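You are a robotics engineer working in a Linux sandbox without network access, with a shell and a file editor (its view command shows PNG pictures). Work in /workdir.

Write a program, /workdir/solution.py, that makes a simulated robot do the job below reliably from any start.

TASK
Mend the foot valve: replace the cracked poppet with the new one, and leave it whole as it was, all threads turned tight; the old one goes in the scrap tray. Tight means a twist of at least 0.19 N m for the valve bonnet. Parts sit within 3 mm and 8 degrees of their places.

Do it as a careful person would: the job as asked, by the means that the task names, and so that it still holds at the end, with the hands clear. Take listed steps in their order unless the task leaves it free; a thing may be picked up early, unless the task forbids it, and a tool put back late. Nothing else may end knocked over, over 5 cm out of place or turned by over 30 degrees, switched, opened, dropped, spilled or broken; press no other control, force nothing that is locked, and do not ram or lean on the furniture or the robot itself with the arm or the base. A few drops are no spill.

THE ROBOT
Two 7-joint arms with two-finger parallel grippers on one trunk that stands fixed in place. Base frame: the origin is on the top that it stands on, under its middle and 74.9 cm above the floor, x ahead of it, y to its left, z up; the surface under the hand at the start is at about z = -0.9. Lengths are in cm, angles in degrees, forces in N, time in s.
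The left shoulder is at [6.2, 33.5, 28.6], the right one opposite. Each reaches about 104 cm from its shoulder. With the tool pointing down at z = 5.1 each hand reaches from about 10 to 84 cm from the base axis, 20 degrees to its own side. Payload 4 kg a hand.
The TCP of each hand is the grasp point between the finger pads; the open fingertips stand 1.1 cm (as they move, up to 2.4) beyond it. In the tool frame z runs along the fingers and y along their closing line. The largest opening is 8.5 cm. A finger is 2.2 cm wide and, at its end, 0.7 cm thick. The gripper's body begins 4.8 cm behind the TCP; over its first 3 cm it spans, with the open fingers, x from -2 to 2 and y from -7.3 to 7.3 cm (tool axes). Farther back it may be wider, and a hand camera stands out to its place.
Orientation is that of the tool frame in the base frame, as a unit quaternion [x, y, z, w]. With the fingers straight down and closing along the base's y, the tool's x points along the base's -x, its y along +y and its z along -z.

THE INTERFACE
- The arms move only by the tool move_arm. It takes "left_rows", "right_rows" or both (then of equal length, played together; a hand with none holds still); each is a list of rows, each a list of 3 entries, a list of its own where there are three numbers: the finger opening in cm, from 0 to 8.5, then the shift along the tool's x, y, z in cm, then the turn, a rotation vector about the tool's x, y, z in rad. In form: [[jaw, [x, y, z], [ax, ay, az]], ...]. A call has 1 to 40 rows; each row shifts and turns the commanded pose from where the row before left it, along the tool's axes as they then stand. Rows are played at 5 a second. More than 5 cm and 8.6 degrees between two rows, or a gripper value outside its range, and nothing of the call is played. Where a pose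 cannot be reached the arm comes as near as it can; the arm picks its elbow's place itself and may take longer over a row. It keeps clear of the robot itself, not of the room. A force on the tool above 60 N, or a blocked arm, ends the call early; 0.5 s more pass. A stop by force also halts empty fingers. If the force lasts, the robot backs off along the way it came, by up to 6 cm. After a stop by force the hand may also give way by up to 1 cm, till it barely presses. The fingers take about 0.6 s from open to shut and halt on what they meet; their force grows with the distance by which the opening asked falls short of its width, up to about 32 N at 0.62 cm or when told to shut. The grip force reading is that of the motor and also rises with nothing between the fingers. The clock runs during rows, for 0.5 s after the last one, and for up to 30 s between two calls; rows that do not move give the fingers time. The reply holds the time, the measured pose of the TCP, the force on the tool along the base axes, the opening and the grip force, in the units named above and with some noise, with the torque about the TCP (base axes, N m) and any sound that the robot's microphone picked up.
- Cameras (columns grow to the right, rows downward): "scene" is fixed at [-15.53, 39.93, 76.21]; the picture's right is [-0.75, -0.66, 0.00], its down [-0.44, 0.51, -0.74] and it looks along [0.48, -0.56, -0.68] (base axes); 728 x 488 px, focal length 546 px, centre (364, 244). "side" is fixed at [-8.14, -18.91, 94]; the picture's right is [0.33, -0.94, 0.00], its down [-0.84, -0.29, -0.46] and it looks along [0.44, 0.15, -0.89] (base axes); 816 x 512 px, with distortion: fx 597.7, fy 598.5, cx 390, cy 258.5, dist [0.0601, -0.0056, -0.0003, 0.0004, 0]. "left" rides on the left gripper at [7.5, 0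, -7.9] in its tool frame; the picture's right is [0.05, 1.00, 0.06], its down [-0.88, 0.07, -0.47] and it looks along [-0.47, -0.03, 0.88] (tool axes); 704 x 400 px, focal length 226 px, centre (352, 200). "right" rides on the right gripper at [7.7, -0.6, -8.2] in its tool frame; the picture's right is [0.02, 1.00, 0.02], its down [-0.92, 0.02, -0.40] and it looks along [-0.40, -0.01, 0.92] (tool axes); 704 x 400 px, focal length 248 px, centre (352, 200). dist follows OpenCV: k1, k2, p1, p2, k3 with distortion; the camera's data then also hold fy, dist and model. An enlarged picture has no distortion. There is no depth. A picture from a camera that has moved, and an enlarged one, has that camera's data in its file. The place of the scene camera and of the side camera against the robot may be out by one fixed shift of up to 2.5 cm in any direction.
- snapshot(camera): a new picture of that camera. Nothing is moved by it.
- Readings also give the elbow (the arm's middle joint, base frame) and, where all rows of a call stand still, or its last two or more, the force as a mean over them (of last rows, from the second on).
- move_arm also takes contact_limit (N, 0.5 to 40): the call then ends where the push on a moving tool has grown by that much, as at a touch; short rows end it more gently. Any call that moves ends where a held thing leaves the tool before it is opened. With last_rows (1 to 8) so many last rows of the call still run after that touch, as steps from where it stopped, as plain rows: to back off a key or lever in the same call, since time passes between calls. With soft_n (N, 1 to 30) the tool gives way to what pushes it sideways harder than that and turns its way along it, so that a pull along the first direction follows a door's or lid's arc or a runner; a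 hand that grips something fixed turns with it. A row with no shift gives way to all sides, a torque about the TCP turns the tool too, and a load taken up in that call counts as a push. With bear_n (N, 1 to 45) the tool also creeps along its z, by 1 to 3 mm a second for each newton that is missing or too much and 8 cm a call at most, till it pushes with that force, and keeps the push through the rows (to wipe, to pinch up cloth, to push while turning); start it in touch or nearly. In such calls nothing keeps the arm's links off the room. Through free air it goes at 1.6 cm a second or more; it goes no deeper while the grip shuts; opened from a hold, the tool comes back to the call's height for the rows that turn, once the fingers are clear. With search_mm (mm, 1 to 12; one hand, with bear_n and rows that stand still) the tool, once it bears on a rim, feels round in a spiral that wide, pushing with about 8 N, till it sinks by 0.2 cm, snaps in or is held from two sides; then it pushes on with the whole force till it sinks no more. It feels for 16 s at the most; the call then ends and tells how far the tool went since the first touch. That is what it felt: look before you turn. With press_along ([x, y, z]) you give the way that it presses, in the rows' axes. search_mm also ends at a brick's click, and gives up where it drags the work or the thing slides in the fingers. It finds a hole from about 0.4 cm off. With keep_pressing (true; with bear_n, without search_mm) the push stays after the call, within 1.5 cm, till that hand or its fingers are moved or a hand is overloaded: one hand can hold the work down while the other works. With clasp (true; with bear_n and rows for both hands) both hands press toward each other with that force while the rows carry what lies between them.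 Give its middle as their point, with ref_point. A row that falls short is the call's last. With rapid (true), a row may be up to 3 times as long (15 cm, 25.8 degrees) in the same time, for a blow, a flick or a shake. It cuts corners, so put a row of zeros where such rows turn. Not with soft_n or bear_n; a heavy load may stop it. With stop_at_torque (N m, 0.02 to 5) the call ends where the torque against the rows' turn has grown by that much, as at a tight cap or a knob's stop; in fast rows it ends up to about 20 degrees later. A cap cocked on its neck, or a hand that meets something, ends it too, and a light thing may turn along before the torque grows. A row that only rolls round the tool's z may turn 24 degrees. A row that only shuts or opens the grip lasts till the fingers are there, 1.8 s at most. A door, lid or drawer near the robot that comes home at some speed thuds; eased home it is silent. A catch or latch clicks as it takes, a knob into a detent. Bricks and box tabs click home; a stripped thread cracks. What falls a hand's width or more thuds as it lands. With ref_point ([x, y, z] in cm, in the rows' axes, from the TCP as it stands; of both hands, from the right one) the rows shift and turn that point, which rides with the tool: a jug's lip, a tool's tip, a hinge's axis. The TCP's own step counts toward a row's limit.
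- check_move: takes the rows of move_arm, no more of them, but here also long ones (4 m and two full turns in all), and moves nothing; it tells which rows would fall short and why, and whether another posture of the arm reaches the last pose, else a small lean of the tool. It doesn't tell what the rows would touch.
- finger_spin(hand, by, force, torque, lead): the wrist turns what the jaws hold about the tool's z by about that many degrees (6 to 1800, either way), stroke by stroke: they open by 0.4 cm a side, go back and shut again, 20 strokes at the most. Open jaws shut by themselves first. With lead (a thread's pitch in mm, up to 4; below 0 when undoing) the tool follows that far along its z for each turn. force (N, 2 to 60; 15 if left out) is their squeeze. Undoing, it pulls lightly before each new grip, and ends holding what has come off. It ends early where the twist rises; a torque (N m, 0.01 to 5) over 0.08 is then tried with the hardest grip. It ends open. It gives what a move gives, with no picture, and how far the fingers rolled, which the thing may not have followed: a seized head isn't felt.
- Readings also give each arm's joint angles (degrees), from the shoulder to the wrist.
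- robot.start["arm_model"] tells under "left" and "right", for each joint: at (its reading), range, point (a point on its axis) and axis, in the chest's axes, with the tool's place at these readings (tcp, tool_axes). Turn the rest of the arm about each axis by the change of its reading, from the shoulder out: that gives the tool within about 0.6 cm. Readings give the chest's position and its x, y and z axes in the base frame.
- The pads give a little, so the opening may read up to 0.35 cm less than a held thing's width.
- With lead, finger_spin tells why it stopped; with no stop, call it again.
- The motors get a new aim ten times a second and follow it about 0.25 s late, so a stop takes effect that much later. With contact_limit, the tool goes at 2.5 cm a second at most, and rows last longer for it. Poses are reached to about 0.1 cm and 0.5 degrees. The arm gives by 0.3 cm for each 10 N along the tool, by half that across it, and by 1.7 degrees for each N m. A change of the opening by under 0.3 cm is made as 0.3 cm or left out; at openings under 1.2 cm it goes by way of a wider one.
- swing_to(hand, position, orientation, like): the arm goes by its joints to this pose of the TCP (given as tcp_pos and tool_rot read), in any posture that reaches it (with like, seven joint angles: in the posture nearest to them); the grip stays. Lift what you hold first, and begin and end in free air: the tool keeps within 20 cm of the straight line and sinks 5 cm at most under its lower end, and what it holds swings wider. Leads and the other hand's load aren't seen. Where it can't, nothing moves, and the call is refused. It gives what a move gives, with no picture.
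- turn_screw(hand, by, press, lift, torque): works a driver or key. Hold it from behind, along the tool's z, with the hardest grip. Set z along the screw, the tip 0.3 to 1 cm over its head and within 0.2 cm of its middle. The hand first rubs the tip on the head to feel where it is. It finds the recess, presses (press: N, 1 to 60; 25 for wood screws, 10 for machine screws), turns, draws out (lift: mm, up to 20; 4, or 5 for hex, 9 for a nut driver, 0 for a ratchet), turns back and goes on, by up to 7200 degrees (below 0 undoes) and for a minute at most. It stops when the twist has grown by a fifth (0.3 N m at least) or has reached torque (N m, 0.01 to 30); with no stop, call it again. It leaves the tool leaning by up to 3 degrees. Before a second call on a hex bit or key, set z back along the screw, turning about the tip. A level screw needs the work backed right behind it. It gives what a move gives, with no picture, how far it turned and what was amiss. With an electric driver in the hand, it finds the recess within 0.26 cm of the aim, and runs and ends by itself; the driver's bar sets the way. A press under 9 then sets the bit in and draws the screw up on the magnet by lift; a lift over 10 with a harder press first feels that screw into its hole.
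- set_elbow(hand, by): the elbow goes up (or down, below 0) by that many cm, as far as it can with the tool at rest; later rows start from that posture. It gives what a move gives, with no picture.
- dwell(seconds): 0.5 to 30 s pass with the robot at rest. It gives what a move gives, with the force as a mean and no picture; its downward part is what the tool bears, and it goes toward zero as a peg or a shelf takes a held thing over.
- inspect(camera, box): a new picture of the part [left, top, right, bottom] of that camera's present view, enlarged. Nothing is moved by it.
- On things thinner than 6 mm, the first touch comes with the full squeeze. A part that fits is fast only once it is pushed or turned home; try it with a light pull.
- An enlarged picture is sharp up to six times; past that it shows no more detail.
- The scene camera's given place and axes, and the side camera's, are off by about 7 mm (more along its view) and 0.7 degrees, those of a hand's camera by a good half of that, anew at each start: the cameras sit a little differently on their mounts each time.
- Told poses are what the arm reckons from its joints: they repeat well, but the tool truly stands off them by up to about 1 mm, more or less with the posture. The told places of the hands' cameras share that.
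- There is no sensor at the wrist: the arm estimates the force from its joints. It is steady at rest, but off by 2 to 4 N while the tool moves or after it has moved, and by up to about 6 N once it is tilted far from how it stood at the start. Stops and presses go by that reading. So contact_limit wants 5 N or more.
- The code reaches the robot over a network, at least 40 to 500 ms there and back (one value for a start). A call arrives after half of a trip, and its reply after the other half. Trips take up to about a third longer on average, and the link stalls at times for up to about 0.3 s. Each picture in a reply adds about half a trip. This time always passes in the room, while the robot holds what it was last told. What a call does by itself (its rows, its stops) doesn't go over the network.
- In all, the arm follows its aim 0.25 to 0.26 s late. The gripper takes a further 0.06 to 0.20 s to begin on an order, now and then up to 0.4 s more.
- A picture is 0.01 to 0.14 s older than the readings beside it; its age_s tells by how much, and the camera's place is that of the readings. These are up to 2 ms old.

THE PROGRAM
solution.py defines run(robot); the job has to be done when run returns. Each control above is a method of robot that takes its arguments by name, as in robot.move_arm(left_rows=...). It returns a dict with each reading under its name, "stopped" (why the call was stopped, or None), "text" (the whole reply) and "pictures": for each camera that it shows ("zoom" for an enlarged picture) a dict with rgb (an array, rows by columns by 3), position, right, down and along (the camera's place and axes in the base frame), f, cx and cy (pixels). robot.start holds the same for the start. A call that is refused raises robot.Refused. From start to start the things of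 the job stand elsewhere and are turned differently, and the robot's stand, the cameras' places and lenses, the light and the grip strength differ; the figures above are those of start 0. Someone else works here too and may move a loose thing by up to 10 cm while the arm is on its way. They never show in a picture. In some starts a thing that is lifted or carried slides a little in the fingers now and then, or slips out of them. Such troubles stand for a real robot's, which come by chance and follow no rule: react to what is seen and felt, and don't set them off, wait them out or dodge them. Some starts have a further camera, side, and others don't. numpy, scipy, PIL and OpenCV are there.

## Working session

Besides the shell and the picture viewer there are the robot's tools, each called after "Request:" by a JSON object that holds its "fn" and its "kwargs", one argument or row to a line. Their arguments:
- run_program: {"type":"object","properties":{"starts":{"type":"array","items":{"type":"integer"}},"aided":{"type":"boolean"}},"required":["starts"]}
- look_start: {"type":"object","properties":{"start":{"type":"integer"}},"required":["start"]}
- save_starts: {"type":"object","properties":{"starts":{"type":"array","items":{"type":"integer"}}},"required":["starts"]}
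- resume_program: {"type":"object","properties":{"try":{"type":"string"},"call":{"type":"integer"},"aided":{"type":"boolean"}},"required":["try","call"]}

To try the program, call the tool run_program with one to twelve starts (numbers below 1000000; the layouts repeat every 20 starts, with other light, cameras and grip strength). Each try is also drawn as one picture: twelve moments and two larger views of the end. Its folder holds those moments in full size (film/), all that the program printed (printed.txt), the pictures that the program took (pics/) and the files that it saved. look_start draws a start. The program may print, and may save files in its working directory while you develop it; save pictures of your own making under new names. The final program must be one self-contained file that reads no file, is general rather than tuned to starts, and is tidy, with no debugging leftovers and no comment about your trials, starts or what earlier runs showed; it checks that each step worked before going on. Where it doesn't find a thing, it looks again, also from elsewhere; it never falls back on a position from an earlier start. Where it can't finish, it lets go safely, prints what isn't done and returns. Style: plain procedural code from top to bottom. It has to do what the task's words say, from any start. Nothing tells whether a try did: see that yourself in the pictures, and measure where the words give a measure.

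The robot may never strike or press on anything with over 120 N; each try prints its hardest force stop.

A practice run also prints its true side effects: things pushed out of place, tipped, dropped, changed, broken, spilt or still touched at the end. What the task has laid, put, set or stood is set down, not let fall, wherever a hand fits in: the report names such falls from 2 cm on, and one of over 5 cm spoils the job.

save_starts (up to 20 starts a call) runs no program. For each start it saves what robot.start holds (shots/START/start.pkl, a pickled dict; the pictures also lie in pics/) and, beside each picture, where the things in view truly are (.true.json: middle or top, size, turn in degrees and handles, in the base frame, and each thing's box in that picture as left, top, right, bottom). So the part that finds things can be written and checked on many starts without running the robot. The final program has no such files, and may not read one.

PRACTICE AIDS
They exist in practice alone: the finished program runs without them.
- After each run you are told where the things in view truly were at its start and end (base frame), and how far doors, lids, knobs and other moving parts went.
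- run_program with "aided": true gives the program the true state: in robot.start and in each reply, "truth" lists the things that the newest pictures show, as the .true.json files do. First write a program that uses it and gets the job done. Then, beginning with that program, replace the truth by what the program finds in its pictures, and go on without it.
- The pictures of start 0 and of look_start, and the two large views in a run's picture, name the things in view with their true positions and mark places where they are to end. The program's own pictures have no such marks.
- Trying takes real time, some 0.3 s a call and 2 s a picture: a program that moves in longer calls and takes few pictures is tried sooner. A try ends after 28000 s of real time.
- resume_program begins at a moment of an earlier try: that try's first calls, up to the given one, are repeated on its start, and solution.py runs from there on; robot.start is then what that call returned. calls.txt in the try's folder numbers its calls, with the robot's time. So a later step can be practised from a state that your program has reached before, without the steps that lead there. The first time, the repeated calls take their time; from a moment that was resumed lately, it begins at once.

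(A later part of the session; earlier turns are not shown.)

```bash
cd /workdir && sed -n 1,420p dev/main.py
```

```text
"""Replace the cracked poppet of a foot valve.

Lengths are in cm and angles in degrees, in the base frame. The frame of a part has z along
its axis, from its foot up. The frame of a hand has z from the fingers up to the wrist and x
toward its camera.
"""
from types import SimpleNamespace as Record

import cv2
import numpy as np
from scipy import ndimage
from scipy.optimize import minimize
from scipy.spatial.transform import Rotation as Rot

UP = np.array([0., 0., 1.])
FLAT = np.array([1., 1., 0.])
FLIP = np.diag([1., -1., -1.])  # between a hand's frame and its tool frame
SIDES = {'left': 1, 'right': -1}
STATIONS = [(37, 27, 36), (26, 14, 38), (44, 8, 42), (26, 48, 38)]  # to look from, for the left hand
HEADINGS = np.arange(-180, 180, 15)
GAP = 1.4  # by which the jaws open wider than the part between them
STROKE = 90  # degrees that the bonnet turns in one grip
PITCH = 0.2
TWIST = 0.3  # N m: well over the 0.19 asked, since the arm only estimates it

# The round parts at their nominal size. outline, rings: (radius, height over the foot) of what a
# camera sees as edges; seat: height of the foot over the bench in the whole valve; width, grip:
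# where the fingertips take it; rests: leans at which it can lie; least: score that counts as seen.
BONNET = Record(
    name='bonnet', seat=4.66, width=2.95, grip=6.8, bore=1.13, rests=(90,), least=0.58,
    outline=[(2.78, 0), (2.7, 4.5), (2.48, 5.3), (2.05, 5.95), (1.53, 6.35), (1.52, 8.9), (1.39, 9.72)],
    rings=[(2.7, 0), (1.52, 6.35), (1.39, 9.72), (1.13, 9.73)])
GUIDE = Record(
    name='stem guide', seat=8.86, width=2.05, grip=0.6, bore=0.6, rests=(180,), least=0.66,
    outline=[(2.02, 0), (2.02, 0.48), (1.02, 0.49), (1.02, 1.32)],
    rings=[(2.02, 0), (1.74, 0), (0.6, 0), (2.02, 0.48), (1.74, 0.49), (1.02, 1.32), (0.6, 1.32)])
SPRING = Record(
    name='spring', seat=6.36, width=2.0, grip=0.35, bore=0.8, rests=(90,), least=0.48,
    outline=[(0.98, 0), (0.98, 2.5)],
    rings=[(r, z) for r in (0.8, 0.98) for z in (0.04, *np.linspace(0.04, 2.46, 10), 2.46)])
SPACER = Record(
    name='spacer', seat=5.48, width=2.66, grip=0.18, bore=0.6, rests=(90,), least=0.66,
    outline=[(1.33, 0), (1.33, 0.87)],
    rings=[(1.33, 0), (0.6, 0), (1.33, 0.87), (0.6, 0.87)])
NEW = Record(
    name='new poppet', seat=3.38, width=1.12, grip=4.0, bore=0, rests=(48, 103, 180), least=0.55,
    outline=[(0.44, 0), (0.56, 0.2), (0.56, 1.3), (1.72, 1.31), (1.72, 1.72), (1.54, 1.73), (1.54, 2.08),
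             (0.56, 2.09), (0.56, 6.65), (0.44, 6.85)],
    rings=[(0.44, 0), (1.72, 1.31), (1.72, 1.72), (1.54, 2.08), (0.56, 2.09), (0.56, 6.65), (0.44, 6.85)])
OLD = Record(**{**vars(NEW), 'name': 'cracked poppet', 'least': 0.5})
PARTS = (BONNET, GUIDE, SPRING, SPACER, OLD, NEW)

job = Record()  # what has been found out so far


class Mishap(Exception):
    """A step went wrong and can be tried again."""


class Stuck(Exception):
    """The job can't go on."""


# ---------------------------------------------------------------- geometry

def norm(v):
    return np.linalg.norm(v, axis=-1)


def wrap(angle):
    return (angle + 180) % 360 - 180


def bearing(v):
    return np.degrees(np.arctan2(v[..., 1], v[..., 0]))


def frame(heading, lean=0.):
    """The frame whose x points along the heading and whose z leans that way."""
    return Rot.from_euler('ZY', np.stack(np.broadcast_arrays(heading, lean), -1), degrees=True).as_matrix()


def heading_of(turn):
    return wrap(bearing(turn[..., 1]) - 90)


def lean_of(axis):
    return np.degrees(np.arccos(np.clip(axis[2], -1, 1)))


def lattice(*ranges):
    return np.stack(np.meshgrid(*ranges, indexing='ij'), -1)


def at_least(point, level):
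    return point * FLAT + max(point[2], level) * UP


def fingertip(opening):
    """How far the fingertips stand beyond the TCP."""
    return np.sqrt(5.715 ** 2 - (opening / 2 - 0.6) ** 2) - 3.305


def height(part):
    return job.size * part.outline[-1][1]


def radius(part):
    return job.size * max(part.outline)[0]


def underside(part, axis):
    """How far a part with this axis reaches below its foot."""
    return job.size * np.max([r * norm(axis[..., :2]) - z * axis[..., 2] for r, z in part.outline], 0)


def top(part, place):
    return place.foot[2] + underside(part, -place.axis)


def middle(part, place):
    return place.foot + height(part) / 2 * place.axis


def resting(part, spot, axis):
    """The place of a part that rests with its middle over the spot."""
    return Record(foot=spot + underside(part, axis)[..., None] * UP - height(part) / 2 * axis * FLAT, axis=axis)


def resting_axes(part):
    return [UP] + [frame(heading, lean)[:, 2] for lean in part.rests for heading in range(0, 360, 12 if lean < 180 else 360)]


def seated(part):
    """The place of a part in the whole valve."""
    return Record(foot=job.valve + job.size * part.seat * UP, axis=UP)


def in_valve(part, place):
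    off = place.foot - seated(part).foot
    return norm(off[:2]) < 0.6 and abs(off[2]) < (1.3 if part is BONNET else 0.5) and lean_of(place.axis) < 8


def where(part):
    centre = middle(part, part.place)
    if in_valve(part, part.place):
        return 'valve'
    if tray_depth()[cell_of(centre)] > 1.2:
        return 'tray'
    return 'bench' if norm((centre - job.valve)[:2]) > 7 else 'plate'


# ---------------------------------------------------------------- pictures

def project(view, points):
    c = (points - view.pos) @ view.axes.T
    return view.centre + view.f * c[..., :2] / np.maximum(c[..., 2:], 0.1)


def sample(image, uv):
    return cv2.remap(image, uv.astype(np.float32), None, cv2.INTER_LINEAR)


def look(hand, point=None, half=None):
    """A view from a hand's camera: all of it, or enlarged to about half cm round the point."""
    tcp, turn = pose(hand)
    if point is None:
        picture = job.robot.snapshot(camera=hand)['pictures'][hand]
    else:
        whole = job.whole_view[hand]
        point = (point - tcp) @ turn @ whole.turn.T + whole.tcp
        size = np.array(whole.tone.shape[1::-1])
        share = 2 * half * whole.f / max((point - whole.pos) @ whole.axes[2], 1) / size[1]
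        box = size / 2 * np.clip(share, 1 / 6, 1)
        uv = np.clip(project(whole, point), box, size - box)
        picture = job.robot.inspect(camera=hand, box=[round(v) for v in (*uv - box, *uv + box)])['pictures']['zoom']
    axes = np.array([picture[key] for key in ('right', 'down', 'along')])
    return Record(pos=picture['position'] + job.mount_error[hand] @ axes, axes=axes, f=picture['f'],
                  centre=np.array([picture['cx'], picture['cy']]) - 0.5, tcp=tcp, turn=turn, opening=opening(hand),
                  tone=cv2.GaussianBlur(np.log(picture['rgb'].astype(np.float32) + 25), (0, 0), 0.8), fields={})


def in_sight(view, points):
    """Which points lie in the picture and not behind the hand's own fingers."""
    uv = project(view, points)
    seen = ((uv > 5) & (uv < np.array(view.tone.shape[1::-1]) - 6)).all(-1)
    eye, points = (view.pos - view.tcp) @ view.turn, (points - view.tcp) @ view.turn
    for face in (1.15, -1.15):
        t = (eye[0] - face) / np.maximum(eye[0] - points[..., 0], 1e-6)
        hit = eye + t[..., None] * (points - eye)
        up, out = hit[..., 2] + fingertip(view.opening), abs(hit[..., 1]) - view.opening / 2
        seen &= (t > 1) | (up < -0.1) | (out > 1 + 0.8 * up) | ((out < -0.08) & (up < 5))
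    return seen


def normals(view, points, tangents):
    """The normals, in the picture, of pieces of edge."""
    along = project(view, points + 0.01 * tangents) - project(view, points)
    return along[:, ::-1] * [1, -1] / (norm(along)[:, None] + 1e-12)


def edge_field(view, shrink):
    """The direction of the picture's edges as a doubled angle, of length 1 where they are clear."""
    if shrink not in view.fields:
        tone = cv2.resize(view.tone, None, fx=shrink, fy=shrink, interpolation=cv2.INTER_AREA)
        gx, gy = cv2.Sobel(tone, -1, 1, 0) / 8, cv2.Sobel(tone, -1, 0, 1) / 8
        tensor = np.dstack([(gx * gx - gy * gy).sum(2), 2 * (gx * gy).sum(2), (gx * gx + gy * gy).sum(2)])
        tensor = cv2.GaussianBlur(tensor, (0, 0), 0.7)
        view.fields[shrink] = tensor[..., :2] / np.sqrt((tensor[..., 2:] + 1e-9) * (tensor[..., 2:] + 0.1 ** 2))
    return view.fields[shrink]


def agreement(view, points, tangents, step):
    """How well the picture's edges run along a model's, within about step cm (1 at best).

    points holds one row of the model's points for each place that is tried.
    """
    if not len(tangents):
        return np.zeros(len(points))
    central = points[len(points) // 2]
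    shrink = min(1., 2 ** (round(2 * np.log2(2.2 * norm(central[0] - view.pos) / view.f / step)) / 2))
    field = sample(edge_field(view, shrink), (project(view, points) + 0.5) * shrink - 0.5)
    nx, ny = normals(view, central, tangents).T
    return field.reshape(len(points), -1) @ np.column_stack([nx * nx - ny * ny, 2 * nx * ny]).ravel() / len(nx)


def climb(score, count):
    """The nearest peak of a score over so many unknowns, each of the order of 1, and its height."""
    start = np.vstack([np.zeros(count), 0.5 * np.eye(count)])
    peak = minimize(lambda x: 0.002 * x @ x - score(x), start[0], method='Nelder-Mead',
                    options=dict(initial_simplex=start, xatol=0.02, fatol=1e-4))
    return peak.x, score(peak.x)


def mount_error(views):
    """How far a hand's camera sits off its told place, from where it sees the light sides of the pads."""
    borders = [((0.164, 3.6), (0.164, 0.6), 12), ((0.671, 1.5), (0.671, 3.6), 8), ((0.6, 3.73), (0.24, 3.73), 5)]
    models = []
    for view in views:
        points, tangents = [], []
        for side in (-1, 1):
            for *ends, count in borders:
                a, b = np.array([(1.11, side * (view.opening / 2 + y), z - fingertip(view.opening)) for y, z in ends])
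                points += list(np.linspace(a, b, count))
                tangents += [side * (b - a)] * count
        points = view.tcp + points @ view.turn.T
        slope = np.dstack(np.gradient(cv2.GaussianBlur(view.tone.mean(2), (0, 0), 1.5))[::-1])
        slope /= np.hypot(norm(slope), 0.02)[..., None]
        models.append((view, points, normals(view, points, tangents @ view.turn.T), slope))

    def score(errors):
        return np.mean([(sample(slope, project(view, points - (errors @ view.axes)[:, None])) * inward).sum(2)
                        for view, points, inward, slope in models], (0, 2))

    across = np.arange(-1.4, 1.4, 0.04)
    errors = lattice(across, across, np.arange(-2.4, 2.4, 0.1)).reshape(len(across), -1, 3)
    rough = errors.reshape(-1, 3)[np.argmax([score(row) for row in errors])]
    x, match = climb(lambda x: score(rough + 0.05 * x[None])[0], 3)
    return rough + 0.05 * x, match


# ---------------------------------------------------------------- parts in pictures

def edge_pieces(part):
    """Short pieces of the rings (r, z, 0, 0, angle) and of the outline (r, z, dr, dz, side)."""
    pieces = [(r, z, 0, 0, angle) for r, z in part.rings for angle in np.arange(0, 2 * np.pi, 0.12 / r)]
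    for p, q in zip(np.array(part.outline), np.array(part.outline[1:])):
        along = (q - p) / norm(q - p)
        pieces += [(*p + t * along, *along, side) for t in np.arange(0.06, norm(q - p), 0.12) for side in (-1, 1)]
    return np.array(pieces).T


def part_edges(view, part, place, count):
    """Points and tangents spread evenly over what a view shows of a part's rings and outline."""
    r, z, dr, dz, angle = part.pieces
    across = np.cross(place.axis, view.pos - place.foot) + 1e-9
    basis = np.array([np.cross(across, place.axis) / norm(across), across / norm(across), place.axis])
    eye = basis @ (view.pos - place.foot) / job.size
    ring = dz == 0
    grazing = (r + dr * (eye[2] - z) / (dz + ring)) / eye[0]
    angle = np.where(ring, angle, angle * np.arccos(np.clip(grazing, -1, 1)))
    cos, sin = np.cos(angle), np.sin(angle)
    points = np.column_stack([r * cos, r * sin, z])
    tangents = np.column_stack([dr * cos - ring * sin, dr * sin + ring * cos, dz]) @ basis

    rays = points + np.geomspace(0.1, 9, 16)[:, None, None] * (eye - points) / norm(eye - points)[:, None]
    ray_r, ray_z = np.hypot(rays[..., 0], rays[..., 1]), rays[..., 2]
    wall, level = np.array(part.outline).T
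    hidden = (ray_r > part.bore + 0.02) & (ray_r < np.interp(ray_z, level, wall, 0, 0) - 0.02)
    if 0 < part.bore < 1 and in_valve(part, place):
        hidden |= (ray_r < NEW.width / 2) & (ray_z < NEW.seat + NEW.outline[-1][1] - part.seat)
    points = place.foot + job.size * points @ basis
    shown = (ring | (abs(grazing) < 1)) & ~hidden.any(0)
    keep = shown & in_sight(view, points)
    if keep.sum() <= 0.4 * shown.sum():
        return points[:0], tangents[:0]
    run = np.cumsum(keep * norm(project(view, points + 0.01 * tangents) - project(view, points)))
    chosen = np.searchsorted(run, (np.arange(count) + 0.5) / count * run[-1])
    return points[chosen], tangents[chosen]


def search(views, part, guesses, reach, step):
    """Slide each guessed place sideways by up to reach to where it fits best; the best come first."""
    steps = np.arange(-reach, reach + 1e-6, step)
    shifts = lattice(steps, steps, [0.]).reshape(-1, 1, 3)
    found = []
    for guess in guesses:
        score = 0
        for view in views:
            points, tangents = part_edges(view, part, guess, 80)
            score += agreement(view, points + shifts, tangents, step) / len(views)
        found.append(Record(foot=guess.foot + shifts[score.argmax(), 0], axis=guess.axis, score=score.max()))
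    return sorted(found, key=lambda place: -place.score)


def refine(views, part, place, rise=0.05, tilt=0.):
    """Fit a part closely; rise and tilt (rad) tell how unsure its height and its lean are."""
    models = [part_edges(view, part, place, 300) for view in views]
    pivot = middle(part, place)
    sight = (views[0].pos - pivot) / (views[0].pos - pivot)[2]
    shifts = np.array([[0.2, 0, 0], [0, 0.2, 0], rise * sight])
    turns = np.diag([tilt, tilt, 0.08])[[tilt > 0, tilt > 0, abs(place.axis[2]) < 0.99]]

    def moved(x, points, directions):
        turn = Rot.from_rotvec(x[3:] @ turns).as_matrix().T
        return pivot + x[:3] @ shifts + (points - pivot) @ turn, directions @ turn

    x, score = climb(lambda x: np.mean([agreement(view, *moved(x, points[None], tangents), 0.07)
                                        for view, (points, tangents) in zip(views, models)]), 3 + len(turns))
    foot, axis = moved(x, place.foot, place.axis)
    return Record(foot=foot, axis=axis, score=score)


def best_fit(views, part, guess):
    """Fit a part of which neither the height nor the way it lies is known yet."""
    centre = middle(part, guess)
    sight = (views[0].pos - centre) / (views[0].pos - centre)[2]
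    guesses = [Record(foot=centre + rise * sight - height(part) / 2 * axis, axis=axis)
               for axis in resting_axes(part) for rise in (np.arange(-1, 3.1, 0.5) if views[1:] else [0])]
    fits = [refine(views, part, refine(views, part, place, 0.3, 0.08), 0.2, 0.04)
            for place in search(views, part, guesses, 1.8, 0.2)[:3]]
    return max(fits, key=lambda place: place.score)


def apart(part, places, ruled_out):
    """The first three of the places that lie neither on one another nor on a point that is ruled out."""
    chosen, taken = [], list(ruled_out)
    for place in places:
        if len(chosen) < 3 and all(norm(middle(part, place) - point) > 2 for point in taken):
            chosen.append(place)
            taken.append(middle(part, place))
    return chosen


def is_it(view, part, place):
    """Does the part fit well enough? The poppets differ only in colour: the new one's seal is red."""
    if place.score < part.least or part.bore:
        return place.score >= part.least
    turn = frame(bearing(place.axis), lean_of(place.axis))
    outward = np.array([turn @ frame(angle)[:, 0] for angle in range(0, 360, 10)])
    outward = outward[np.argsort(outward @ (place.foot - view.pos))[:12]]
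    seal = place.foot + job.size * (1.7 * outward + 1.55 * place.axis)
    return (np.median(sample(view.tone, project(view, seal[None])) @ [1, -1.25, 0.25]) > 0.35) == (part is NEW)


def look_at(hand, part, place, margin):
    return look(hand, middle(part, place), max(0.4 * height(part), 2) + margin)


def locate(hand, part, guess, reach):
    """The part's place within reach of the guess, from a new close view; None if it isn't there."""
    view = look_at(hand, part, guess, 0.6 + reach / 2)
    place = refine([view], part, search([view], part, [guess], reach, 0.1)[0])
    return place if place.score >= part.least * (0.85 if norm(place.foot - guess.foot) < 0.5 else 1) else None


# ---------------------------------------------------------------- the bench

CELL = 0.5
BENCH = lattice(np.arange(-12, 66, CELL), np.arange(-60, 60, CELL), [0.])[:, :, 0]
IN_FRONT = (abs(BENCH[..., 0] - 22) < 14) & (abs(BENCH[..., 1]) < 40)


def cells_near(point, distance):
    return norm(BENCH - point * FLAT) < distance


def cell_of(points):
    index = np.clip(np.round((points - BENCH[0, 0])[..., :2] / CELL), 0, np.array(BENCH.shape[:2]) - 1).astype(int)
    return index[..., 0], index[..., 1]


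def bare_bench(view):
    """For each cell of the bench: is plain wood all that this view shows there?"""
    cells = BENCH + job.bench * UP
    tone = cv2.GaussianBlur(sample(view.tone, project(view, cells)), (0, 0), 0.6)
    seen = in_sight(view, cells)
    bare = seen & IN_FRONT
    off = tone - np.median(tone[bare], 0)
    bare &= norm(off) < np.percentile(norm(off)[bare], 60)

    def oddness(values):
        return (values @ np.linalg.pinv(np.cov(values[bare].T)) * values).sum(2)

    for _ in range(8):
        weight = cv2.GaussianBlur(bare.astype(np.float32), (0, 0), 7 / CELL)[..., None] + 1e-6
        off = tone - cv2.GaussianBlur(tone * bare[..., None], (0, 0), 7 / CELL) / weight
        bare = seen & (oddness(off) < 10)
    odd = oddness(np.dstack([off, *np.gradient(tone.mean(2))])) > 19
    return seen & ~ndimage.binary_opening(ndimage.binary_closing(odd), np.ones((4, 4)))


def skyline(views):
    """For each cell of the bench, the height up to which no view shows bare wood behind it."""
    masks = [bare_bench(view).astype(np.float32) for view in views]
    heights = np.zeros(BENCH.shape[:2])
    blocked = heights == 0
    for z in np.arange(CELL / 2, 30, CELL):
        for view, mask in zip(views, masks):
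            eye = view.pos - job.bench * UP
```

```bash
cd /workdir && sed -n 420,820p dev/main.py
```

```text
            eye = view.pos - job.bench * UP
            behind = eye + (BENCH + z * UP - eye) * eye[2] / (eye[2] - z)
            blocked &= sample(mask, (behind - BENCH[0, 0])[..., 1::-1] / CELL) < 0.6
        heights += CELL * blocked
    return heights


def fixed_things(views):
    """The heights of the valve's plate, clamps and body and of the robot's own feet."""
    corners = job.size * np.array([[6.75, 4.75, 0.8], [-6.75, 4.75, 0.8], [-6.75, -4.75, 0.8], [6.75, -4.75, 0.8]])
    sides = np.roll(corners, 1, 0) - corners
    points = np.concatenate([corners + t * sides for t in np.linspace(0.05, 0.95, 15)])
    turn = max((frame(heading) for heading in range(0, 180, 2)), key=lambda turn: sum(
        agreement(view, job.valve + points[None] @ turn.T, np.tile(sides, (15, 1)) @ turn.T, 0.6)[0] for view in views))
    x, y, _ = np.moveaxis(abs((BENCH - job.valve) @ turn) / job.size, 2, 0)
    heights = job.size * np.max([1.2 * (x < 6.75) * (y < 4.75), 2.8 * (x < 4.8) * (y < 2), 5.5 * (np.hypot(x, y) < 3.1)], 0)
    heights[(abs(BENCH[..., 0]) < 7) & (abs(BENCH[..., 1]) < 2.5) | cells_near(0 * UP, 5)] = 13
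    heights[cells_near(0 * UP, 2) | cells_near(job.shoulder['left'], 6.5) | cells_near(job.shoulder['right'], 6.5)] = 30
    return heights


def find_tray(views):
    """The cells under the red tray, or None."""
    cells = BENCH + (job.bench + 2.5) * UP
    red = np.full(BENCH.shape[:2], np.nan)
    for view in views:
        redness, seen = sample(view.tone, project(view, cells)) @ [1, -1.25, 0.25], in_sight(view, cells)
        red = np.fmin(red, np.where(seen, redness - np.median(redness[seen & IN_FRONT]), np.nan))
    red = np.nan_to_num(red)
    for share in (0.45, 0.3, 0.6):
        labels, _ = ndimage.label(red > share * ndimage.median_filter(red, 5).max())
        for label in np.argsort(-np.bincount(labels.ravel())[1:])[:3] + 1:
            box = cv2.minAreaRect(np.argwhere(labels == label)[:, ::-1].astype(np.float32))
            if abs(CELL * np.sort(box[1]) - [11, 15]).max() < 2.5:
                return cv2.fillConvexPoly(np.zeros(red.shape), cv2.boxPoints(box).round().astype(int), 1) > 0
    return None


def tray_depth():
    """How far inside the tray's rim each cell lies."""
    return CELL * ndimage.distance_transform_edt(job.tray)


def covered(part, margin=0.):
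    """The heights up to which a part at its place covers the cells."""
    heights = np.zeros(BENCH.shape[:2])
    wall, level = job.size * np.array(part.outline).T
    for z in (*level, *np.arange(0, level[-1], 0.8)):
        r, centre = np.interp(z, level, wall), part.place.foot + z * part.place.axis
        top = centre[2] + r * norm(part.place.axis[:2]) - job.bench
        heights = np.maximum(heights, top * cells_near(centre, r + margin))
    return heights


def measure_room(without=None):
    """Note, for each level over each cell, how far off the nearest thing other than this part is."""
    depth = tray_depth()
    heights = np.max([job.clutter, job.fixed, 3.2 * (depth > 0) * (depth < 1.2)]
                     + [covered(part) for part in PARTS if part is not without and part.place], 0)
    if not np.array_equal(heights, job.heights):
        job.heights = heights
        job.room = CELL * (ndimage.distance_transform_edt(np.arange(0, 38, CELL) >= heights[..., None]) - 0.5)


def room_at(points):
    over = points[..., 2] - job.bench
    level = np.clip(np.round(over / CELL), 0, job.room.shape[2] - 1).astype(int)
    return np.minimum(job.room[(*cell_of(points), level)], over)


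# ---------------------------------------------------------------- choosing poses

def crowding(tcp, turn, width, load=()):
    """How hard pressed for room a hand is in these poses: 1 for each of its parts that just touches something."""
    half = [(0, width / 2 + 0.1, 1.1, 1.1), (0, width / 2 + 0.5, 3, 1.3), (0, 0.3 * width + 2.8, 5.7, 1.6),
            (0, 0.13 * width + 4.4, 8, 2), (8, 4, 12.3, 2.4)]
    balls = half + [(x, -y, z, r) for x, y, z, r in half]
    balls += [(8, 0, 12.3, 2.4), (6, 0, 16, 2.6), (0, 0, 12.5, 4), (0, 0, 19, 4.6), (0, 0, 26, 4.6), (0, 0, 33, 5.5)]
    balls = np.vstack([np.array(balls) - [0, 0, fingertip(width), 0], *load])
    centres = tcp[..., None, :] + balls[:, :3] @ np.swapaxes(turn, -1, -2)
    return np.exp(1.5 * (balls[:, 3] - room_at(centres))).sum(-1)


def stretch(hand, wrist):
    """How near the arm is to being folded up or, once it has risen, stretched out: 10 at the limit."""
    arm = wrist - job.shoulder[hand]
    risen = np.hypot(norm(arm[..., :2]), arm[..., 2] + 12)
    return np.exp((27.5 - norm(arm)) / 1.3) + np.exp(np.minimum(risen - 69, 30) / 1.3)


def strain(hand, tcp, turn, width):
    """What speaks against these poses: little room, the arm's limits, and mishaps in ones like them."""
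    wrist = tcp + 31 * turn[..., 2]
    roll = wrap(heading_of(turn) - bearing(wrist - job.shoulder[hand]))
    cost = crowding(tcp, turn, width) + stretch(hand, wrist) + (roll / 115) ** 4
    for place, way in job.failed[hand]:
        cost += 7 * np.exp(-(norm((tcp - place)[..., :2]) / 4) ** 2 - 2 * ((turn - way) ** 2).sum((-1, -2)))
    return cost


def fuss(hand, heading):
    """What speaks against a change of hands or of heading."""
    return abs(wrap(heading - heading_of(pose(hand)[1]))) / 100 + 2.5 * (job.stance[hand] != 'working')


def strain_holding(hold, tcp, turn):
    """The strain of a pose with this hold; on the bonnet, that of a whole stroke."""
    swept = (-STROKE / 2, 0, STROKE / 2) if hold.part is BONNET and hold.true else (0,)
    return np.max([strain(hold.hand, tcp, frame(angle) @ turn, hold.width + GAP) for angle in swept], 0)


def free_spots(hands, size):
    """The best spots on the bench for a thing of this radius, and what speaks against each."""
    spots, room = (BENCH + job.bench * UP)[::3, ::3].reshape(-1, 3), job.room[::3, ::3, 0].ravel()
    cost = 15 * np.exp((size - room) / 1.3) + 0.07 * norm(spots - job.valve) + ((spots[:, 0] - 24) / 12) ** 4
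    cost += sum(np.minimum(stretch(hand, spots + 34 * UP), limit) for hand, limit in zip(hands, (50, 3)))
    best = np.argsort(cost)[:80]
    return spots[best], cost[best]


def targets(part, hand, goal):
    """Spots to set a part on and what speaks against each; the bench serves as a stop on the way."""
    if goal == 'bench':
        return free_spots([hand], radius(part))
    spots, cost = free_spots([hand, other(hand)], radius(part))
    if goal == 'valve':
        return np.vstack([spots, seated(part).foot]), np.append(cost + 25, 0)
    depth = tray_depth()[::2, ::2]
    inside = BENCH[::2, ::2][depth > 3.2] + (job.bench + 0.4) * UP
    return np.vstack([spots, inside]), np.append(cost + 25, 0.5 * norm(inside - inside.mean(0)))


def best_put(hold, spots, price):
    """The best way to set down what is held: upright, else tipped so far that it topples, else as it lay."""
    puts = []
    price = price + 1e3 * (norm((spots - job.valve)[:, :2]) < 1) * (not hold.true)
    for lean, detour in [(0, 0), (hold.lean, 9)] + [(70, 4), (-70, 4)] * (abs(hold.lean) > 135):
        if abs(wrap(lean + hold.slant)) <= 65.5 and (lean or not detour):
            place, turn = resting(hold.part, spots[:, None], frame(HEADINGS, lean)[..., 2]), frame(HEADINGS, lean + hold.slant)
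            tcp = place.foot - turn @ hold.foot
            cost = detour + price[:, None] + strain_holding(hold, tcp, turn) + abs(wrap(HEADINGS - hold.heading)) / 80
            if lean:  # there has to be room to take it from the side next
                side = hold_on(hold.part, resting(hold.part, 0 * UP, frame(0, lean)[:, 2]), hold.hand, 180 * (lean > 0), -55)
                cost += strain_holding(side, spots[:, None] + frame(HEADINGS) @ side.tcp, frame(HEADINGS) @ side.turn)
            i, j = np.unravel_index(cost.argmin(), cost.shape)
            puts.append(Record(cost=cost[i, j], tcp=tcp[i, j], turn=turn[j], place=Record(foot=place.foot[i, j], axis=place.axis[j])))
    return min(puts, key=lambda put: put.cost)


def hold_on(part, place, hand, heading, hand_lean):
    """How a hand takes a part across its axis. slant: the hand's lean against that axis; foot: the
    part's foot in the hand's frame; true: the hold is exact enough to fit the part into the valve."""
    lean = float(np.degrees(np.arctan2(place.axis @ frame(heading)[:, 0], place.axis[2])))
    turn, slant = frame(heading, hand_lean), wrap(hand_lean - lean)
    across = np.sin(np.radians(slant))
    if abs(lean) < 135:
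        width = job.size * part.width
        tips = place.foot + frame(heading, lean) @ [-0.6 * across ** 3, 0, job.size * part.grip + 1.1 * abs(across)]
    else:
        width = 2 * radius(part)
        tips = place.foot + job.size * (max(part.outline)[1] - 0.2) * place.axis - 0.9 * turn[:, 2]
    floor = place.foot[2] - underside(part, place.axis)
    tcp = tips + fingertip(width) * turn[:, 2] + max(0, floor + 0.18 + 1.1 * abs(turn[2, 0]) - tips[2]) * UP
    return Record(part=part, place=place, hand=hand, heading=heading, hand_lean=hand_lean, lean=lean, slant=slant, width=width,
                  tcp=tcp, turn=turn, foot=(place.foot - tcp) @ turn, true=lean == 0 and (slant == 0 or part is not BONNET))


def holds_on(part, hand):
    """All the ways in which this hand could take the part."""
    places, lean = [part.place], lean_of(part.place.axis)
    if part in (SPRING, SPACER) and lean > 45:  # the same from both ends
        places.append(Record(foot=part.place.foot + height(part) * part.place.axis, axis=-part.place.axis))
    headings = wrap(bearing(part.place.axis) + np.array([0, 180])) if 0 < lean < 180 else HEADINGS
    leans = range(-65, 66, 5) if lean else [0] if part is BONNET and where(part) == 'valve' else range(-30, 31, 15)
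    holds = [hold_on(part, place, hand, heading, hand_lean) for place in places for heading in headings for hand_lean in leans]
    return [hold for hold in holds if abs(hold.slant) < 110 or lean > 135]


def best_hold(part, goal):
    """The hold that serves best for taking the part and setting it down again."""
    measure_room(part)
    options = []
    for hand in SIDES:
        spots = targets(part, hand, goal)
        for hold in holds_on(part, hand):
            taking = strain_holding(hold, hold.tcp, hold.turn)
            if taking < 30:
                slanting = abs(hold.hand_lean) / (4 if hold.lean == 0 else 60)
                options.append((taking + slanting + fuss(hand, hold.heading) + best_put(hold, *spots).cost, hold))
    if not options:
        raise Stuck(f'no hand can get at the {part.name}')
    return min(options, key=lambda option: option[0])[1]


# ---------------------------------------------------------------- moving the hands

def other(hand):
    return 'left' if hand == 'right' else 'right'


def pose(hand):
    return np.array(job.reply[hand + '_tcp_pos']), Rot.from_quat(job.reply[hand + '_tool_rot']).as_matrix() @ FLIP


def opening(hand):
    return job.reply[hand + '_opening']


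def steps_through(hand, poses, step, swing):
    """Steps that lead straight from pose to pose; the wrist rolls the way that keeps it off its stops."""
    steps = [pose(hand)]
    for end in poses:
        places, turns = map(np.array, zip(steps[-1], end))
        outward = bearing(places - job.shoulder[hand])
        headings = outward + wrap(heading_of(turns) - outward)
        leans = Rot.from_matrix(frame(-headings) @ turns).as_rotvec(degrees=True)
        a, b = np.column_stack([places, headings, leans])
        for way in np.linspace(a, b, 2 + int(max(norm((b - a)[:3]) / step, norm((b - a)[3:]) / swing)))[1:]:
            steps.append((way[:3], frame(way[3]) @ Rot.from_rotvec(way[4:], degrees=True).as_matrix()))
    return steps


def rows_through(hand, poses, step, swing):
    steps = [(tcp, turn @ FLIP) for tcp, turn in steps_through(hand, poses, step, swing)]
    return [[job.jaw[hand], ((there - here) @ now).tolist(), Rot.from_matrix(now.T @ then).as_rotvec().tolist()]
            for (here, now), (there, then) in zip(steps, steps[1:])]


def can_go(hand, poses):
    rows = rows_through(hand, poses, 15, 40)
    try:
        return 'every row is in reach' in job.robot.check_move(**{hand + '_rows': rows})['text']
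    except job.robot.Refused:
        return False


def play(hand, rows, **limits):
    """Play the rows; True if a touch ended them."""
    for first in range(0, len(rows), 40):
        job.reply = job.robot.move_arm(**{hand + '_rows': rows[first:first + 40]}, **limits)
        stopped = job.reply['stopped']
        if stopped and 'as much as was asked' in stopped:
            return True
        if stopped:
            raise Mishap(stopped)
    return False


def failure(hand, tcp, turn, why):
    """Note a pose as one to avoid, and give the mishap to raise."""
    job.failed[hand].append((tcp, turn))
    return Mishap(f'the {hand} hand {why}')


def go(hand, *poses, step=3.5, swing=8.):
    play(hand, rows_through(hand, poses, step, swing))
    if norm(pose(hand)[0] - poses[-1][0]) > 1:
        raise failure(hand, *poses[-1], 'fell short')


def settle(hand, tcp, turn):
    """Go to a pose close by, as exactly as the arm can."""
    for _ in range(3):
        if norm(pose(hand)[0] - tcp) > 0.07 or abs(pose(hand)[1] - turn).max() > 0.009:
            go(hand, (tcp, turn), step=0.5)


def feel(hand, tcp, turn, step, force=6):
    """Go toward a pose till something is in the way, and tell how far short the hand stays.

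    The force is only an estimate, so a touch counts once it comes again at the same place.
    """
    short = np.inf
    while play(hand, rows_through(hand, [(tcp, turn)], step, 4), contact_limit=force):
        before, short, step = short, norm(pose(hand)[0] - tcp), min(step, 0.2)
        if before - short < 0.15:
            break
    return norm(pose(hand)[0] - tcp)


def set_jaws(hand, width):
    job.jaw[hand] = float(np.clip(width, 0, 8.5))
    play(hand, [[job.jaw[hand], [0, 0, 0], [0, 0, 0]]])


def swing(hand, tcp, heading, posture):
    """Bring an arm into a posture; where the robot refuses, the arm stays as it is."""
    try:
        job.reply = job.robot.swing_to(hand=hand, position=[float(v) for v in tcp], like=[float(v) for v in posture],
                                       orientation=Rot.from_matrix(frame(heading) @ FLIP).as_quat().tolist())
    except job.robot.Refused as refusal:
        print('Keeping the posture:', refusal)


def home(hand):
    return np.array([38., 30 * SIDES[hand], 42])


def straighten(hand):
    swing(hand, home(hand), 0, [5, 5, 0, 80, 0, 95, -5])


def clear_level():
    """The height of the TCP at which the fingers and their load pass over the open valve."""
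    return job.bench + 12.2 * job.size + (norm(job.hold.foot) if job.hold else 2.4)


def travel(hand, tcp, turn):
    """Rise, go across as low as there is room, straight or round the robot's posts, and feel the way down."""
    measure_room()
    here, now = pose(hand)
    over = at_least(tcp, clear_level())
    load = [[*job.hold.foot, radius(job.hold.part)]] if job.hold else []
    ways = []
    for level in clear_level() + np.array([0, 2, 4, 7, 12, 20]):
        for detour in ([], [(at_least((here + tcp) / 2 * [0, 1, 1] + [32, 0, 0], level), frame(0))]):
            way = [(at_least(here, level), now), *detour, (at_least(tcp, level), turn)]
            steps = [step for step in steps_through(hand, way, 1.5, 10) if step[0][2] > level - 0.1]
            press = crowding(*map(np.array, zip(*steps)), max(job.jaw[hand], opening(hand)), load)
            if press.max() < max(press[0], press[-1]) + 3:
                ways.append((3 * press.max() + 0.08 * level + 0.6 * len(detour), way + [(over, turn)]))
    way = next((way for _, way in sorted(ways, key=lambda way: way[0]) if can_go(hand, way + [(tcp, turn)])), None)
    if way is None:
        job.cramped = True
        raise failure(hand, tcp, turn, 'finds no way')
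    go(hand, *way, step=2.5 if job.hold else 3.5)
    if over[2] > tcp[2] and feel(hand, tcp, turn, 0.5, 9) > 0.5:
        raise failure(hand, tcp, turn, 'met something on its way down')


def make_way(hand, tcp):
    """Take the other arm out of this one's way; it leans away from work close to its foot."""
    idle = other(hand)
    side, base = SIDES[idle], job.shoulder[idle] * FLAT
    if job.stance[idle] == 'working':
        travel(idle, np.array([30., 48 * side, 40]), frame(0))
        job.stance[idle] = 'parked'
    if job.stance[idle] == 'parked' and norm(tcp * FLAT - base) < 19:
        inward = np.clip(-side * bearing(tcp - base), 0, 90)
        swing(idle, base + frame(side * (113 - inward)) @ [28, 0, 35.6], side * (68 - inward), [inward, -30, 70, 100, 30, 100, 0])
        job.stance[idle] = 'leaning'
    if job.stance[hand] == 'leaning':
        straighten(hand)
    job.stance[hand] = 'working'


def stand_at(hand, station):
    if norm(pose(hand)[0] - station) > 1:
        make_way(hand, station)
        job.jaw[hand] = 8.5
        travel(hand, station, frame(0))


def stations_near(point):
    """The places to look from, each with its hand; those that look down on the point come first."""
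    stations = [(hand, np.array(station) * [1., side, 1]) for hand, side in SIDES.items() for station in STATIONS]
    return sorted(stations, key=lambda station: norm((station[1] - point)[:2] - [6, 0]))


# ---------------------------------------------------------------- finding a part

def close_views(part, place):
    """Two views of a part from just over it, from different sides."""
    measure_room()
    tips = middle(part, place) * FLAT + (top(part, place) + 3) * UP
    turns = frame(*lattice(HEADINGS, range(-30, 31, 15)).reshape(-1, 2).T)
    tcps = tips + fingertip(6) * turns[..., 2]
    costs = {hand: strain(hand, tcps, turns, 6) + fuss(hand, heading_of(turns)) + 4 * abs(turns[:, 2, 0]) for hand in SIDES}
    hand = min(SIDES, key=lambda hand: costs[hand].min())
    views = []
    while len(views) < 2 and costs[hand].min() < 20:
        tcp, turn = tcps[costs[hand].argmin()], turns[costs[hand].argmin()]
        make_way(hand, tcp)
        job.jaw[hand] = 6.
        travel(hand, tcp, turn)
        views.append(look_at(hand, part, place, 1.5))
        costs[hand] += np.maximum(0, 85 - abs(wrap(heading_of(turns) - heading_of(turn)))) / 15
    return views


def floor_under(point):
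    """The spot of the bench, the plate or the tray under a point."""
    cell = cell_of(point)
    return point * FLAT + (job.bench + 0.4 * job.tray[cell] + 0.8 * (job.fixed[cell] > 0)) * UP


def sightings(part):
    """Places where the part seems to be: piece by piece of the bench, from one station after another."""
    if norm((part.last_seen - job.valve)[:2]) < 3:
        yield seated(part)
    ruled_out = [middle(each, each.place) for each in PARTS if each.place and where(each) != 'valve']
    tiles = part.last_seen * FLAT + lattice(np.arange(-54, 55, 18), np.arange(-90, 91, 30), [job.bench]).reshape(-1, 3)
    tiles = sorted((tile for tile in tiles if -12 < tile[0] < 60 and abs(tile[1]) < 66), key=lambda tile: norm(tile - part.last_seen))
    for hand, station in stations_near(part.last_seen):
        waiting = [tile for tile in tiles if norm((station - tile)[:2] - [8, 0]) < 33]
        while waiting:
            tile = waiting.pop(0)
            stand_at(hand, station)
            spots = [floor_under(spot) for spot in tile + lattice([-6, 0, 6], [-12, -6, 0, 6, 12], [0]).reshape(-1, 3)]
            guesses = [resting(part, spot, axis) for spot in spots for axis in resting_axes(part)]
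            guesses = [guess for guess in search([look(hand, tile, 13)], part, guesses, 3, 0.25)
```

```bash
cd /workdir && sed -n 820,1300p dev/main.py
```

```text
            guesses = [guess for guess in search([look(hand, tile, 13)], part, guesses, 3, 0.25)
                       if guess.score > 0.5 * part.least and job.clutter[cell_of(middle(part, guess))] < 25]
            for guess in apart(part, guesses, ruled_out):
                stand_at(hand, station)
                view = look_at(hand, part, guess, 1)
                place = best_fit([view], part, guess)
                if is_it(view, part, place):
                    yield place
                    if norm(pose(hand)[0] - station) > 1:  # it may have been moved while the hand came closer
                        waiting.insert(0, floor_under(middle(part, place)))
                    ruled_out.append(middle(part, guess))


def hunt(part):
    """Find a part that isn't where it was, and how it lies."""
    for guess in sightings(part):
        views = close_views(part, guess)
        place = views and best_fit(views, part, guess)
        if place and is_it(views[0], part, place):
            centre, lean = middle(part, place), lean_of(place.axis)
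            lean = next((rest for rest in (0, *part.rests) if abs(rest - lean) < 8), lean)
            axis = frame(bearing(place.axis), lean)[:, 2].round(9)
            part.place = Record(foot=centre - height(part) / 2 * axis, axis=axis)
            if norm(resting(part, floor_under(centre), axis).foot - part.place.foot) < 0.35:
                part.place = resting(part, floor_under(centre), axis)
            return
    raise Stuck(f"the {part.name} can't be found")


# ---------------------------------------------------------------- handling the parts

def lose(part, point):
    part.place, part.last_seen, job.hold = None, point, None
    return Mishap(f"the {part.name} isn't where it should be")


def is_held(hold):
    return abs(opening(hold.hand) - hold.width) < 0.4


def look_again(hand, part, place):
    """Check from close by that a part is at this place, and note where exactly."""
    part.place = locate(hand, part, place, 1.2)
    if not part.place:
        raise lose(part, middle(part, place))
    if part in (OLD, NEW, SPACER) and where(part) == 'valve':
        job.valve[:2] = (job.valve[:2] + 2 * part.place.foot[:2]) / 3


def just_over(hold, place, tcp):
    """Where the TCP is when the fingertips have risen clear of the part."""
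    return tcp * FLAT + (max(top(hold.part, place) + 0.9, place.foot[2] + 3) + 2.5) * UP


def reach_for(part, goal):
    """Put the open fingers round a part, after a last look at it, and give the hold."""
    hold = best_hold(part, goal)
    hand = hold.hand
    make_way(hand, hold.tcp)
    job.jaw[hand] = float(hold.width + GAP)
    travel(hand, just_over(hold, hold.place, hold.tcp), hold.turn)
    look_again(hand, part, hold.place)
    heading = hold.heading + wrap(bearing(part.place.axis) - bearing(hold.place.axis)) * (0 < abs(hold.lean) < 180)
    hold = hold_on(part, part.place, hand, heading, hold.hand_lean)
    settle(hand, just_over(hold, hold.place, hold.tcp), hold.turn)
    if feel(hand, hold.tcp, hold.turn, 0.35, 7) > 0.35:
        lose(part, middle(part, part.place))
        raise failure(hand, hold.tcp, hold.turn, f"can't get round the {part.name}")
    return hold


def unscrew(hold):
    """Turn the bonnet stroke by stroke, until it follows a light pull."""
    hand, tcp = hold.hand, hold.tcp
    first, last = frame(hold.heading - STROKE / 2), frame(hold.heading + STROKE / 2)
    for _ in range(24):
        go(hand, (tcp, first))
        set_jaws(hand, 0)
        tcp = tcp + PITCH * STROKE / 360 * UP
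        go(hand, (tcp, last))
        play(hand, rows_through(hand, [(tcp + 0.9 * UP, pose(hand)[1])], 0.15, 4), contact_limit=12)
        if pose(hand)[0][2] > tcp[2] + 0.75:
            return
        set_jaws(hand, hold.width + 1)
    raise Stuck("the bonnet doesn't come off")


def pick_up(part, goal):
    hold = reach_for(part, goal)
    hand = hold.hand
    if part is BONNET and where(part) == 'valve':
        unscrew(hold)
    else:
        set_jaws(hand, 0)
        tcp, turn = pose(hand)
        hold.foot = (hold.place.foot - tcp) @ turn * [1, 0, 1]
    if not is_held(hold):
        raise lose(part, middle(part, part.place))
    job.hold, part.place = hold, None
    tcp, turn = hold.tcp * FLAT + pose(hand)[0] * UP, frame(heading_of(pose(hand)[1]), hold.hand_lean)
    if feel(hand, tcp + 3 * UP, turn, 0.5, 14) > 0.5:
        raise lose(part, tcp)
    go(hand, (at_least(tcp + 3 * UP, clear_level()), turn), step=1.5)


def lower(hold, put):
    """Lower what is held till it bears; True if it has then got to its place."""
    hand, part = hold.hand, hold.part
    fitting = in_valve(part, put.place)
    slack = 1 if part is BONNET and fitting else 0.35  # the bonnet comes to rest on its thread
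    for nudge in [(0, 0), (1, 0), (-1, 0), (0, 1), (0, -1), (1, 1), (-1, -1), (1, -1), (-1, 1)][:9 if fitting else 1]:
        tcp = put.tcp + 0.2 * frame(heading_of(put.turn))[:, :2] @ nudge
        settle(hand, tcp * FLAT + pose(hand)[0] * UP, put.turn)
        early = feel(hand, tcp - UP, put.turn, 0.15) - 1
        if not is_held(hold):
            raise lose(part, put.place.foot)
        if early < slack:
            return early > -0.8
        heights = np.arange(0, early + 0.3, 0.06)  # it may have slid down in the fingers
        guesses = [Record(foot=put.place.foot + tcp - put.tcp + up * UP, axis=put.place.axis) for up in heights]
        if early < slack + 1.3 and (search([look_at(hand, part, guesses[0], 1)], part, guesses, 0, 0.08)[0].foot - put.place.foot)[2] < slack:
            return True
        go(hand, (pose(hand)[0] + 0.6 * UP, put.turn))
    return False


def put_down(goal):
    hold = job.hold
    hand, part = hold.hand, hold.part
    measure_room()
    put = best_put(hold, *targets(part, hand, goal))
    make_way(hand, put.tcp)
    travel(hand, put.tcp * FLAT + (clear_level() if part.bore and in_valve(part, put.place) else put.tcp[2] + 3.5) * UP, put.turn)
    if not lower(hold, put):
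        hold.true = False
        raise failure(hand, put.tcp, put.turn, f"can't set the {part.name} down there")
    job.hold, part.place = None, Record(foot=put.place.foot + (pose(hand)[0] - put.tcp) * FLAT, axis=put.place.axis)
    if part is BONNET and where(part) == 'valve':
        part.place.foot += 0.65 * UP
    set_jaws(hand, hold.width + GAP)
    go(hand, (just_over(hold, part.place, pose(hand)[0]), put.turn), step=1)
    look_again(hand, part, part.place)


def back_off():
    """After a mishap: let go of what isn't properly held, rise, and take a better posture if need be."""
    hand = min(SIDES, key=lambda hand: (job.stance[hand] != 'working', pose(hand)[0][2]))
    if job.hold and not is_held(job.hold):
        lose(job.hold.part, pose(hand)[0])
    if not job.hold and job.jaw[hand] == 0:
        set_jaws(hand, max(opening(hand), 2.5) + GAP)
    tcp, turn = pose(hand)
    if tcp[2] < clear_level() - 0.5:
        feel(hand, at_least(tcp, clear_level()), turn, 0.5, 20)
    if job.cramped:
        make_way(hand, home(hand))
        travel(hand, home(hand), frame(0))
        straighten(hand)
        job.cramped = False


def keep_at(step, *details):
    """Take a step again and again, backing off after each mishap, until it reports that it is done."""
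    mishaps, shaken = 0, False
    for _ in range(40):
        try:
            if shaken:
                back_off()
            shaken = False
            if step(*details):
                return
        except (Mishap, job.robot.Refused) as mishap:
            print('Trying again:', mishap)
            mishaps, shaken = mishaps + 1, True
            if mishaps > 12:
                break
    raise Stuck('too many tries have failed')


def bring(part, goal):
    """One step toward having the part in the valve, in the tray or on the bench; True once it is there."""
    if job.hold:
        put_down(goal)
    elif not part.place:
        hunt(part)
    elif where(part) != goal:
        pick_up(part, goal)
    return part.place and where(part) == goal


def tighten():
    """Turn the bonnet until the twist stops it twice running; True if it then sits as low as it did at first."""
    keep_at(bring, BONNET, 'valve')
    hold = reach_for(BONNET, 'valve')
    hand, stops = hold.hand, 0
    tcp = job.valve + (job.size * (BONNET.seat + BONNET.grip) + 0.4 + fingertip(hold.width)) * UP
    for _ in range(24):
        go(hand, (tcp, frame(hold.heading + STROKE / 2)))
        job.reply = job.robot.finger_spin(hand=hand, by=STROKE, force=30, torque=TWIST, lead=10 * PITCH)
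        stops = stops + 1 if 'rose to the torque' in job.reply['text'] else 0
        set_jaws(hand, hold.width + GAP)
        if stops == 2:
            break
    go(hand, (tcp, hold.turn), (just_over(hold, BONNET.place, tcp), hold.turn), step=1)
    BONNET.place = refine(close_views(BONNET, seated(BONNET)), BONNET, seated(BONNET), 0.5)
    if stops == 2 and BONNET.place.foot[2] < seated(BONNET).foot[2] + 0.3:
        return True
    keep_at(bring, BONNET, 'bench')
    return False


# ---------------------------------------------------------------- the job

def take_stock(robot):
    start, level = robot.start, np.zeros(BENCH.shape[:2])
    vars(job).update(
        robot=robot, reply=start, hold=None, cramped=False, size=1., bench=-0.5, valve=0 * UP, whole_view={}, heights=None,
        clutter=level, fixed=level, tray=level > 0, jaw=dict.fromkeys(SIDES, 8.5), stance=dict.fromkeys(SIDES, 'working'),
        mount_error=dict.fromkeys(SIDES, 0 * UP), failed={hand: [] for hand in SIDES},
        shoulder={hand: FLAT * start['arm_model'][hand]['point'][0] + UP * start['arm_model'][hand]['point'][1]
                  + start['chest position'] for hand in SIDES})
    for part in PARTS:
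        part.place, part.pieces = None, edge_pieces(part)


def ready_arms():
    """Bring both arms, high over the bench, into a posture in which the wrists can roll either way."""
    for hand in SIDES:
        tcp, turn = pose(hand)
        play(hand, rows_through(hand, [(tcp * FLAT + 42 * UP, turn)], 3.5, 8))
    for hand in sorted(SIDES, key=lambda hand: -SIDES[hand] * pose(hand)[0][1]):
        tcp, turn = pose(hand)
        play(hand, rows_through(hand, [(np.array([min(tcp[0], 40), tcp[1], 42]), turn)], 3.5, 8))
        straighten(hand)
    return True


def check_camera(hand):
    """Measure how the hand's camera sits, against another background if the pads don't stand out."""
    job.whole_view[hand] = look(hand)
    fits = []
    for station in STATIONS:
        stand_at(hand, np.array(station) * [1., SIDES[hand], 1])
        views = []
        for width in (5, 1.5):
            set_jaws(hand, width)
            tcp, turn = pose(hand)
            views.append(look(hand, tcp + turn @ [1.1, 0, -0.3], 2.4))
        set_jaws(hand, 8.5)
        fits.append(mount_error(views))
        if fits[-1][1] > 0.8:
            break
    job.mount_error[hand] = max(fits, key=lambda fit: fit[1])[0]
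    job.whole_view[hand] = look(hand)
    return True


def overviews(stations):
    views = []
    for hand, station in stations:
        stand_at(hand, station)
        views.append(look(hand))
    return views


def map_bench(views, stations):
    """Look over the bench from some more stations; True if the views then show the valve and the tray."""
    views += overviews([(hand, np.array(station) * [1., side, 1]) for hand, side in SIDES.items() for station in stations])
    spots = lattice(np.arange(2, 51, 6), np.arange(-42, 43, 6), job.bench + np.array([-0.6, 0.6])).reshape(-1, 3)
    bonnet = search(views, BONNET, [Record(foot=spot + BONNET.seat * UP, axis=UP) for spot in spots], 3, 0.5)[0]
    tray = find_tray(views)
    if tray is None or bonnet.score < 0.2:
        return False
    job.valve, job.tray, BONNET.place = bonnet.foot * FLAT + job.bench * UP, tray, bonnet
    job.fixed = fixed_things(views)
    gap = CELL * ndimage.distance_transform_edt((job.fixed == 0) & ~tray)
    hidden = gap < np.interp(BENCH[..., 0], [6, 10, 18], [30, 6, 3])  # by the things that are known
    job.clutter = np.minimum(skyline(views), np.where(hidden, 0.5, 30))
    return True


def touch_bench():
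    """Find the bench's height with the fingertips."""
    measure_room()
    hand = min(SIDES, key=lambda hand: stretch(hand, job.valve + 42 * UP))
    spot = free_spots([hand], 4)[0][0]
    turn = frame(HEADINGS[np.argmin(strain(hand, spot + 2.6 * UP, frame(HEADINGS), 2) + fuss(hand, HEADINGS))])
    make_way(hand, spot)
    job.jaw[hand] = 2.
    travel(hand, spot + 4.5 * UP, turn)
    if not 0.3 < feel(hand, spot, turn, 0.15) < 4.1:
        raise failure(hand, spot, turn, "doesn't find the bench")
    job.bench = job.valve[2] = pose(hand)[0][2] - fingertip(opening(hand))
    return True


def measure_valve():
    """Find the valve's axis and size from close by, and from them the places of the parts inside."""
    views, fits = close_views(BONNET, seated(BONNET)), []
    for job.size in np.arange(0.9, 1.1, 0.005):
        fits.append((refine(views, BONNET, search(views, BONNET, [seated(BONNET)], 1.5, 0.1)[0], 0), job.size))
    bonnet, job.size = max(fits, key=lambda fit: fit[0].score)
    job.valve[:2] = bonnet.foot[:2]
    for part in (BONNET, GUIDE, SPRING, SPACER, OLD):
        part.place = seated(part)
    return bonnet.score > 0.85 * BONNET.least


def find_new_poppet():
    NEW.last_seen = job.valve - [3, 0, 0]
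    hunt(NEW)
    job.clutter = np.where(covered(NEW, 1) > 0, 0, job.clutter)
    return True


def survey():
    for hand in SIDES:
        keep_at(check_camera, hand)
    views = []
    if not (map_bench(views, STATIONS[:2]) or map_bench(views, STATIONS[2:])):
        raise Stuck("the valve or the scrap tray can't be found")
    for step in (touch_bench, measure_valve, find_new_poppet):
        keep_at(step)


def check_scrap():
    """Look at the tray afresh, as someone may have moved it; True if the cracked poppet is in it."""
    stations = stations_near(BENCH[job.tray].mean(0))
    tray = find_tray(overviews([station for station in stations if station[0] == stations[0][0]][1::-1]))
    job.tray = job.tray if tray is None else tray
    if OLD.place:
        look_again(stations[0][0], OLD, OLD.place)
    if OLD.place and where(OLD) == 'tray':
        return True
    keep_at(bring, OLD, 'tray')
    return False


def hands_clear():
    """Set down what is still held and take both hands up out of the way."""
    if job.hold:
        put_down('bench')
    for hand in SIDES:
        if job.stance[hand] == 'working':
            back_off()
            stand_at(hand, home(hand))
    return True


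def run(robot):
    take_stock(robot)
    steps = [('get the arms ready', keep_at, ready_arms), ('find the things', survey)]
    steps += [(f'take off the {part.name}', keep_at, bring, part, 'bench') for part in (BONNET, GUIDE, SPRING, SPACER)]
    steps += [('scrap the cracked poppet', keep_at, bring, OLD, 'tray')]
    steps += [(f'fit the {part.name}', keep_at, bring, part, 'valve') for part in (NEW, SPACER, SPRING, GUIDE, BONNET)]
    steps += [('tighten the bonnet', keep_at, tighten), ('check the scrap tray', keep_at, check_scrap)]
    try:
        while steps:
            steps[0][1](*steps[0][2:])
            del steps[0]
        print('The valve is mended.')
    except (Stuck, Mishap, robot.Refused) as trouble:
        print(f'Stopping: {trouble}. Not done:', ', '.join(step[0] for step in steps))
    try:
        keep_at(hands_clear)
    except Stuck:
        print("Not done: the hands couldn't be taken clear.")
```

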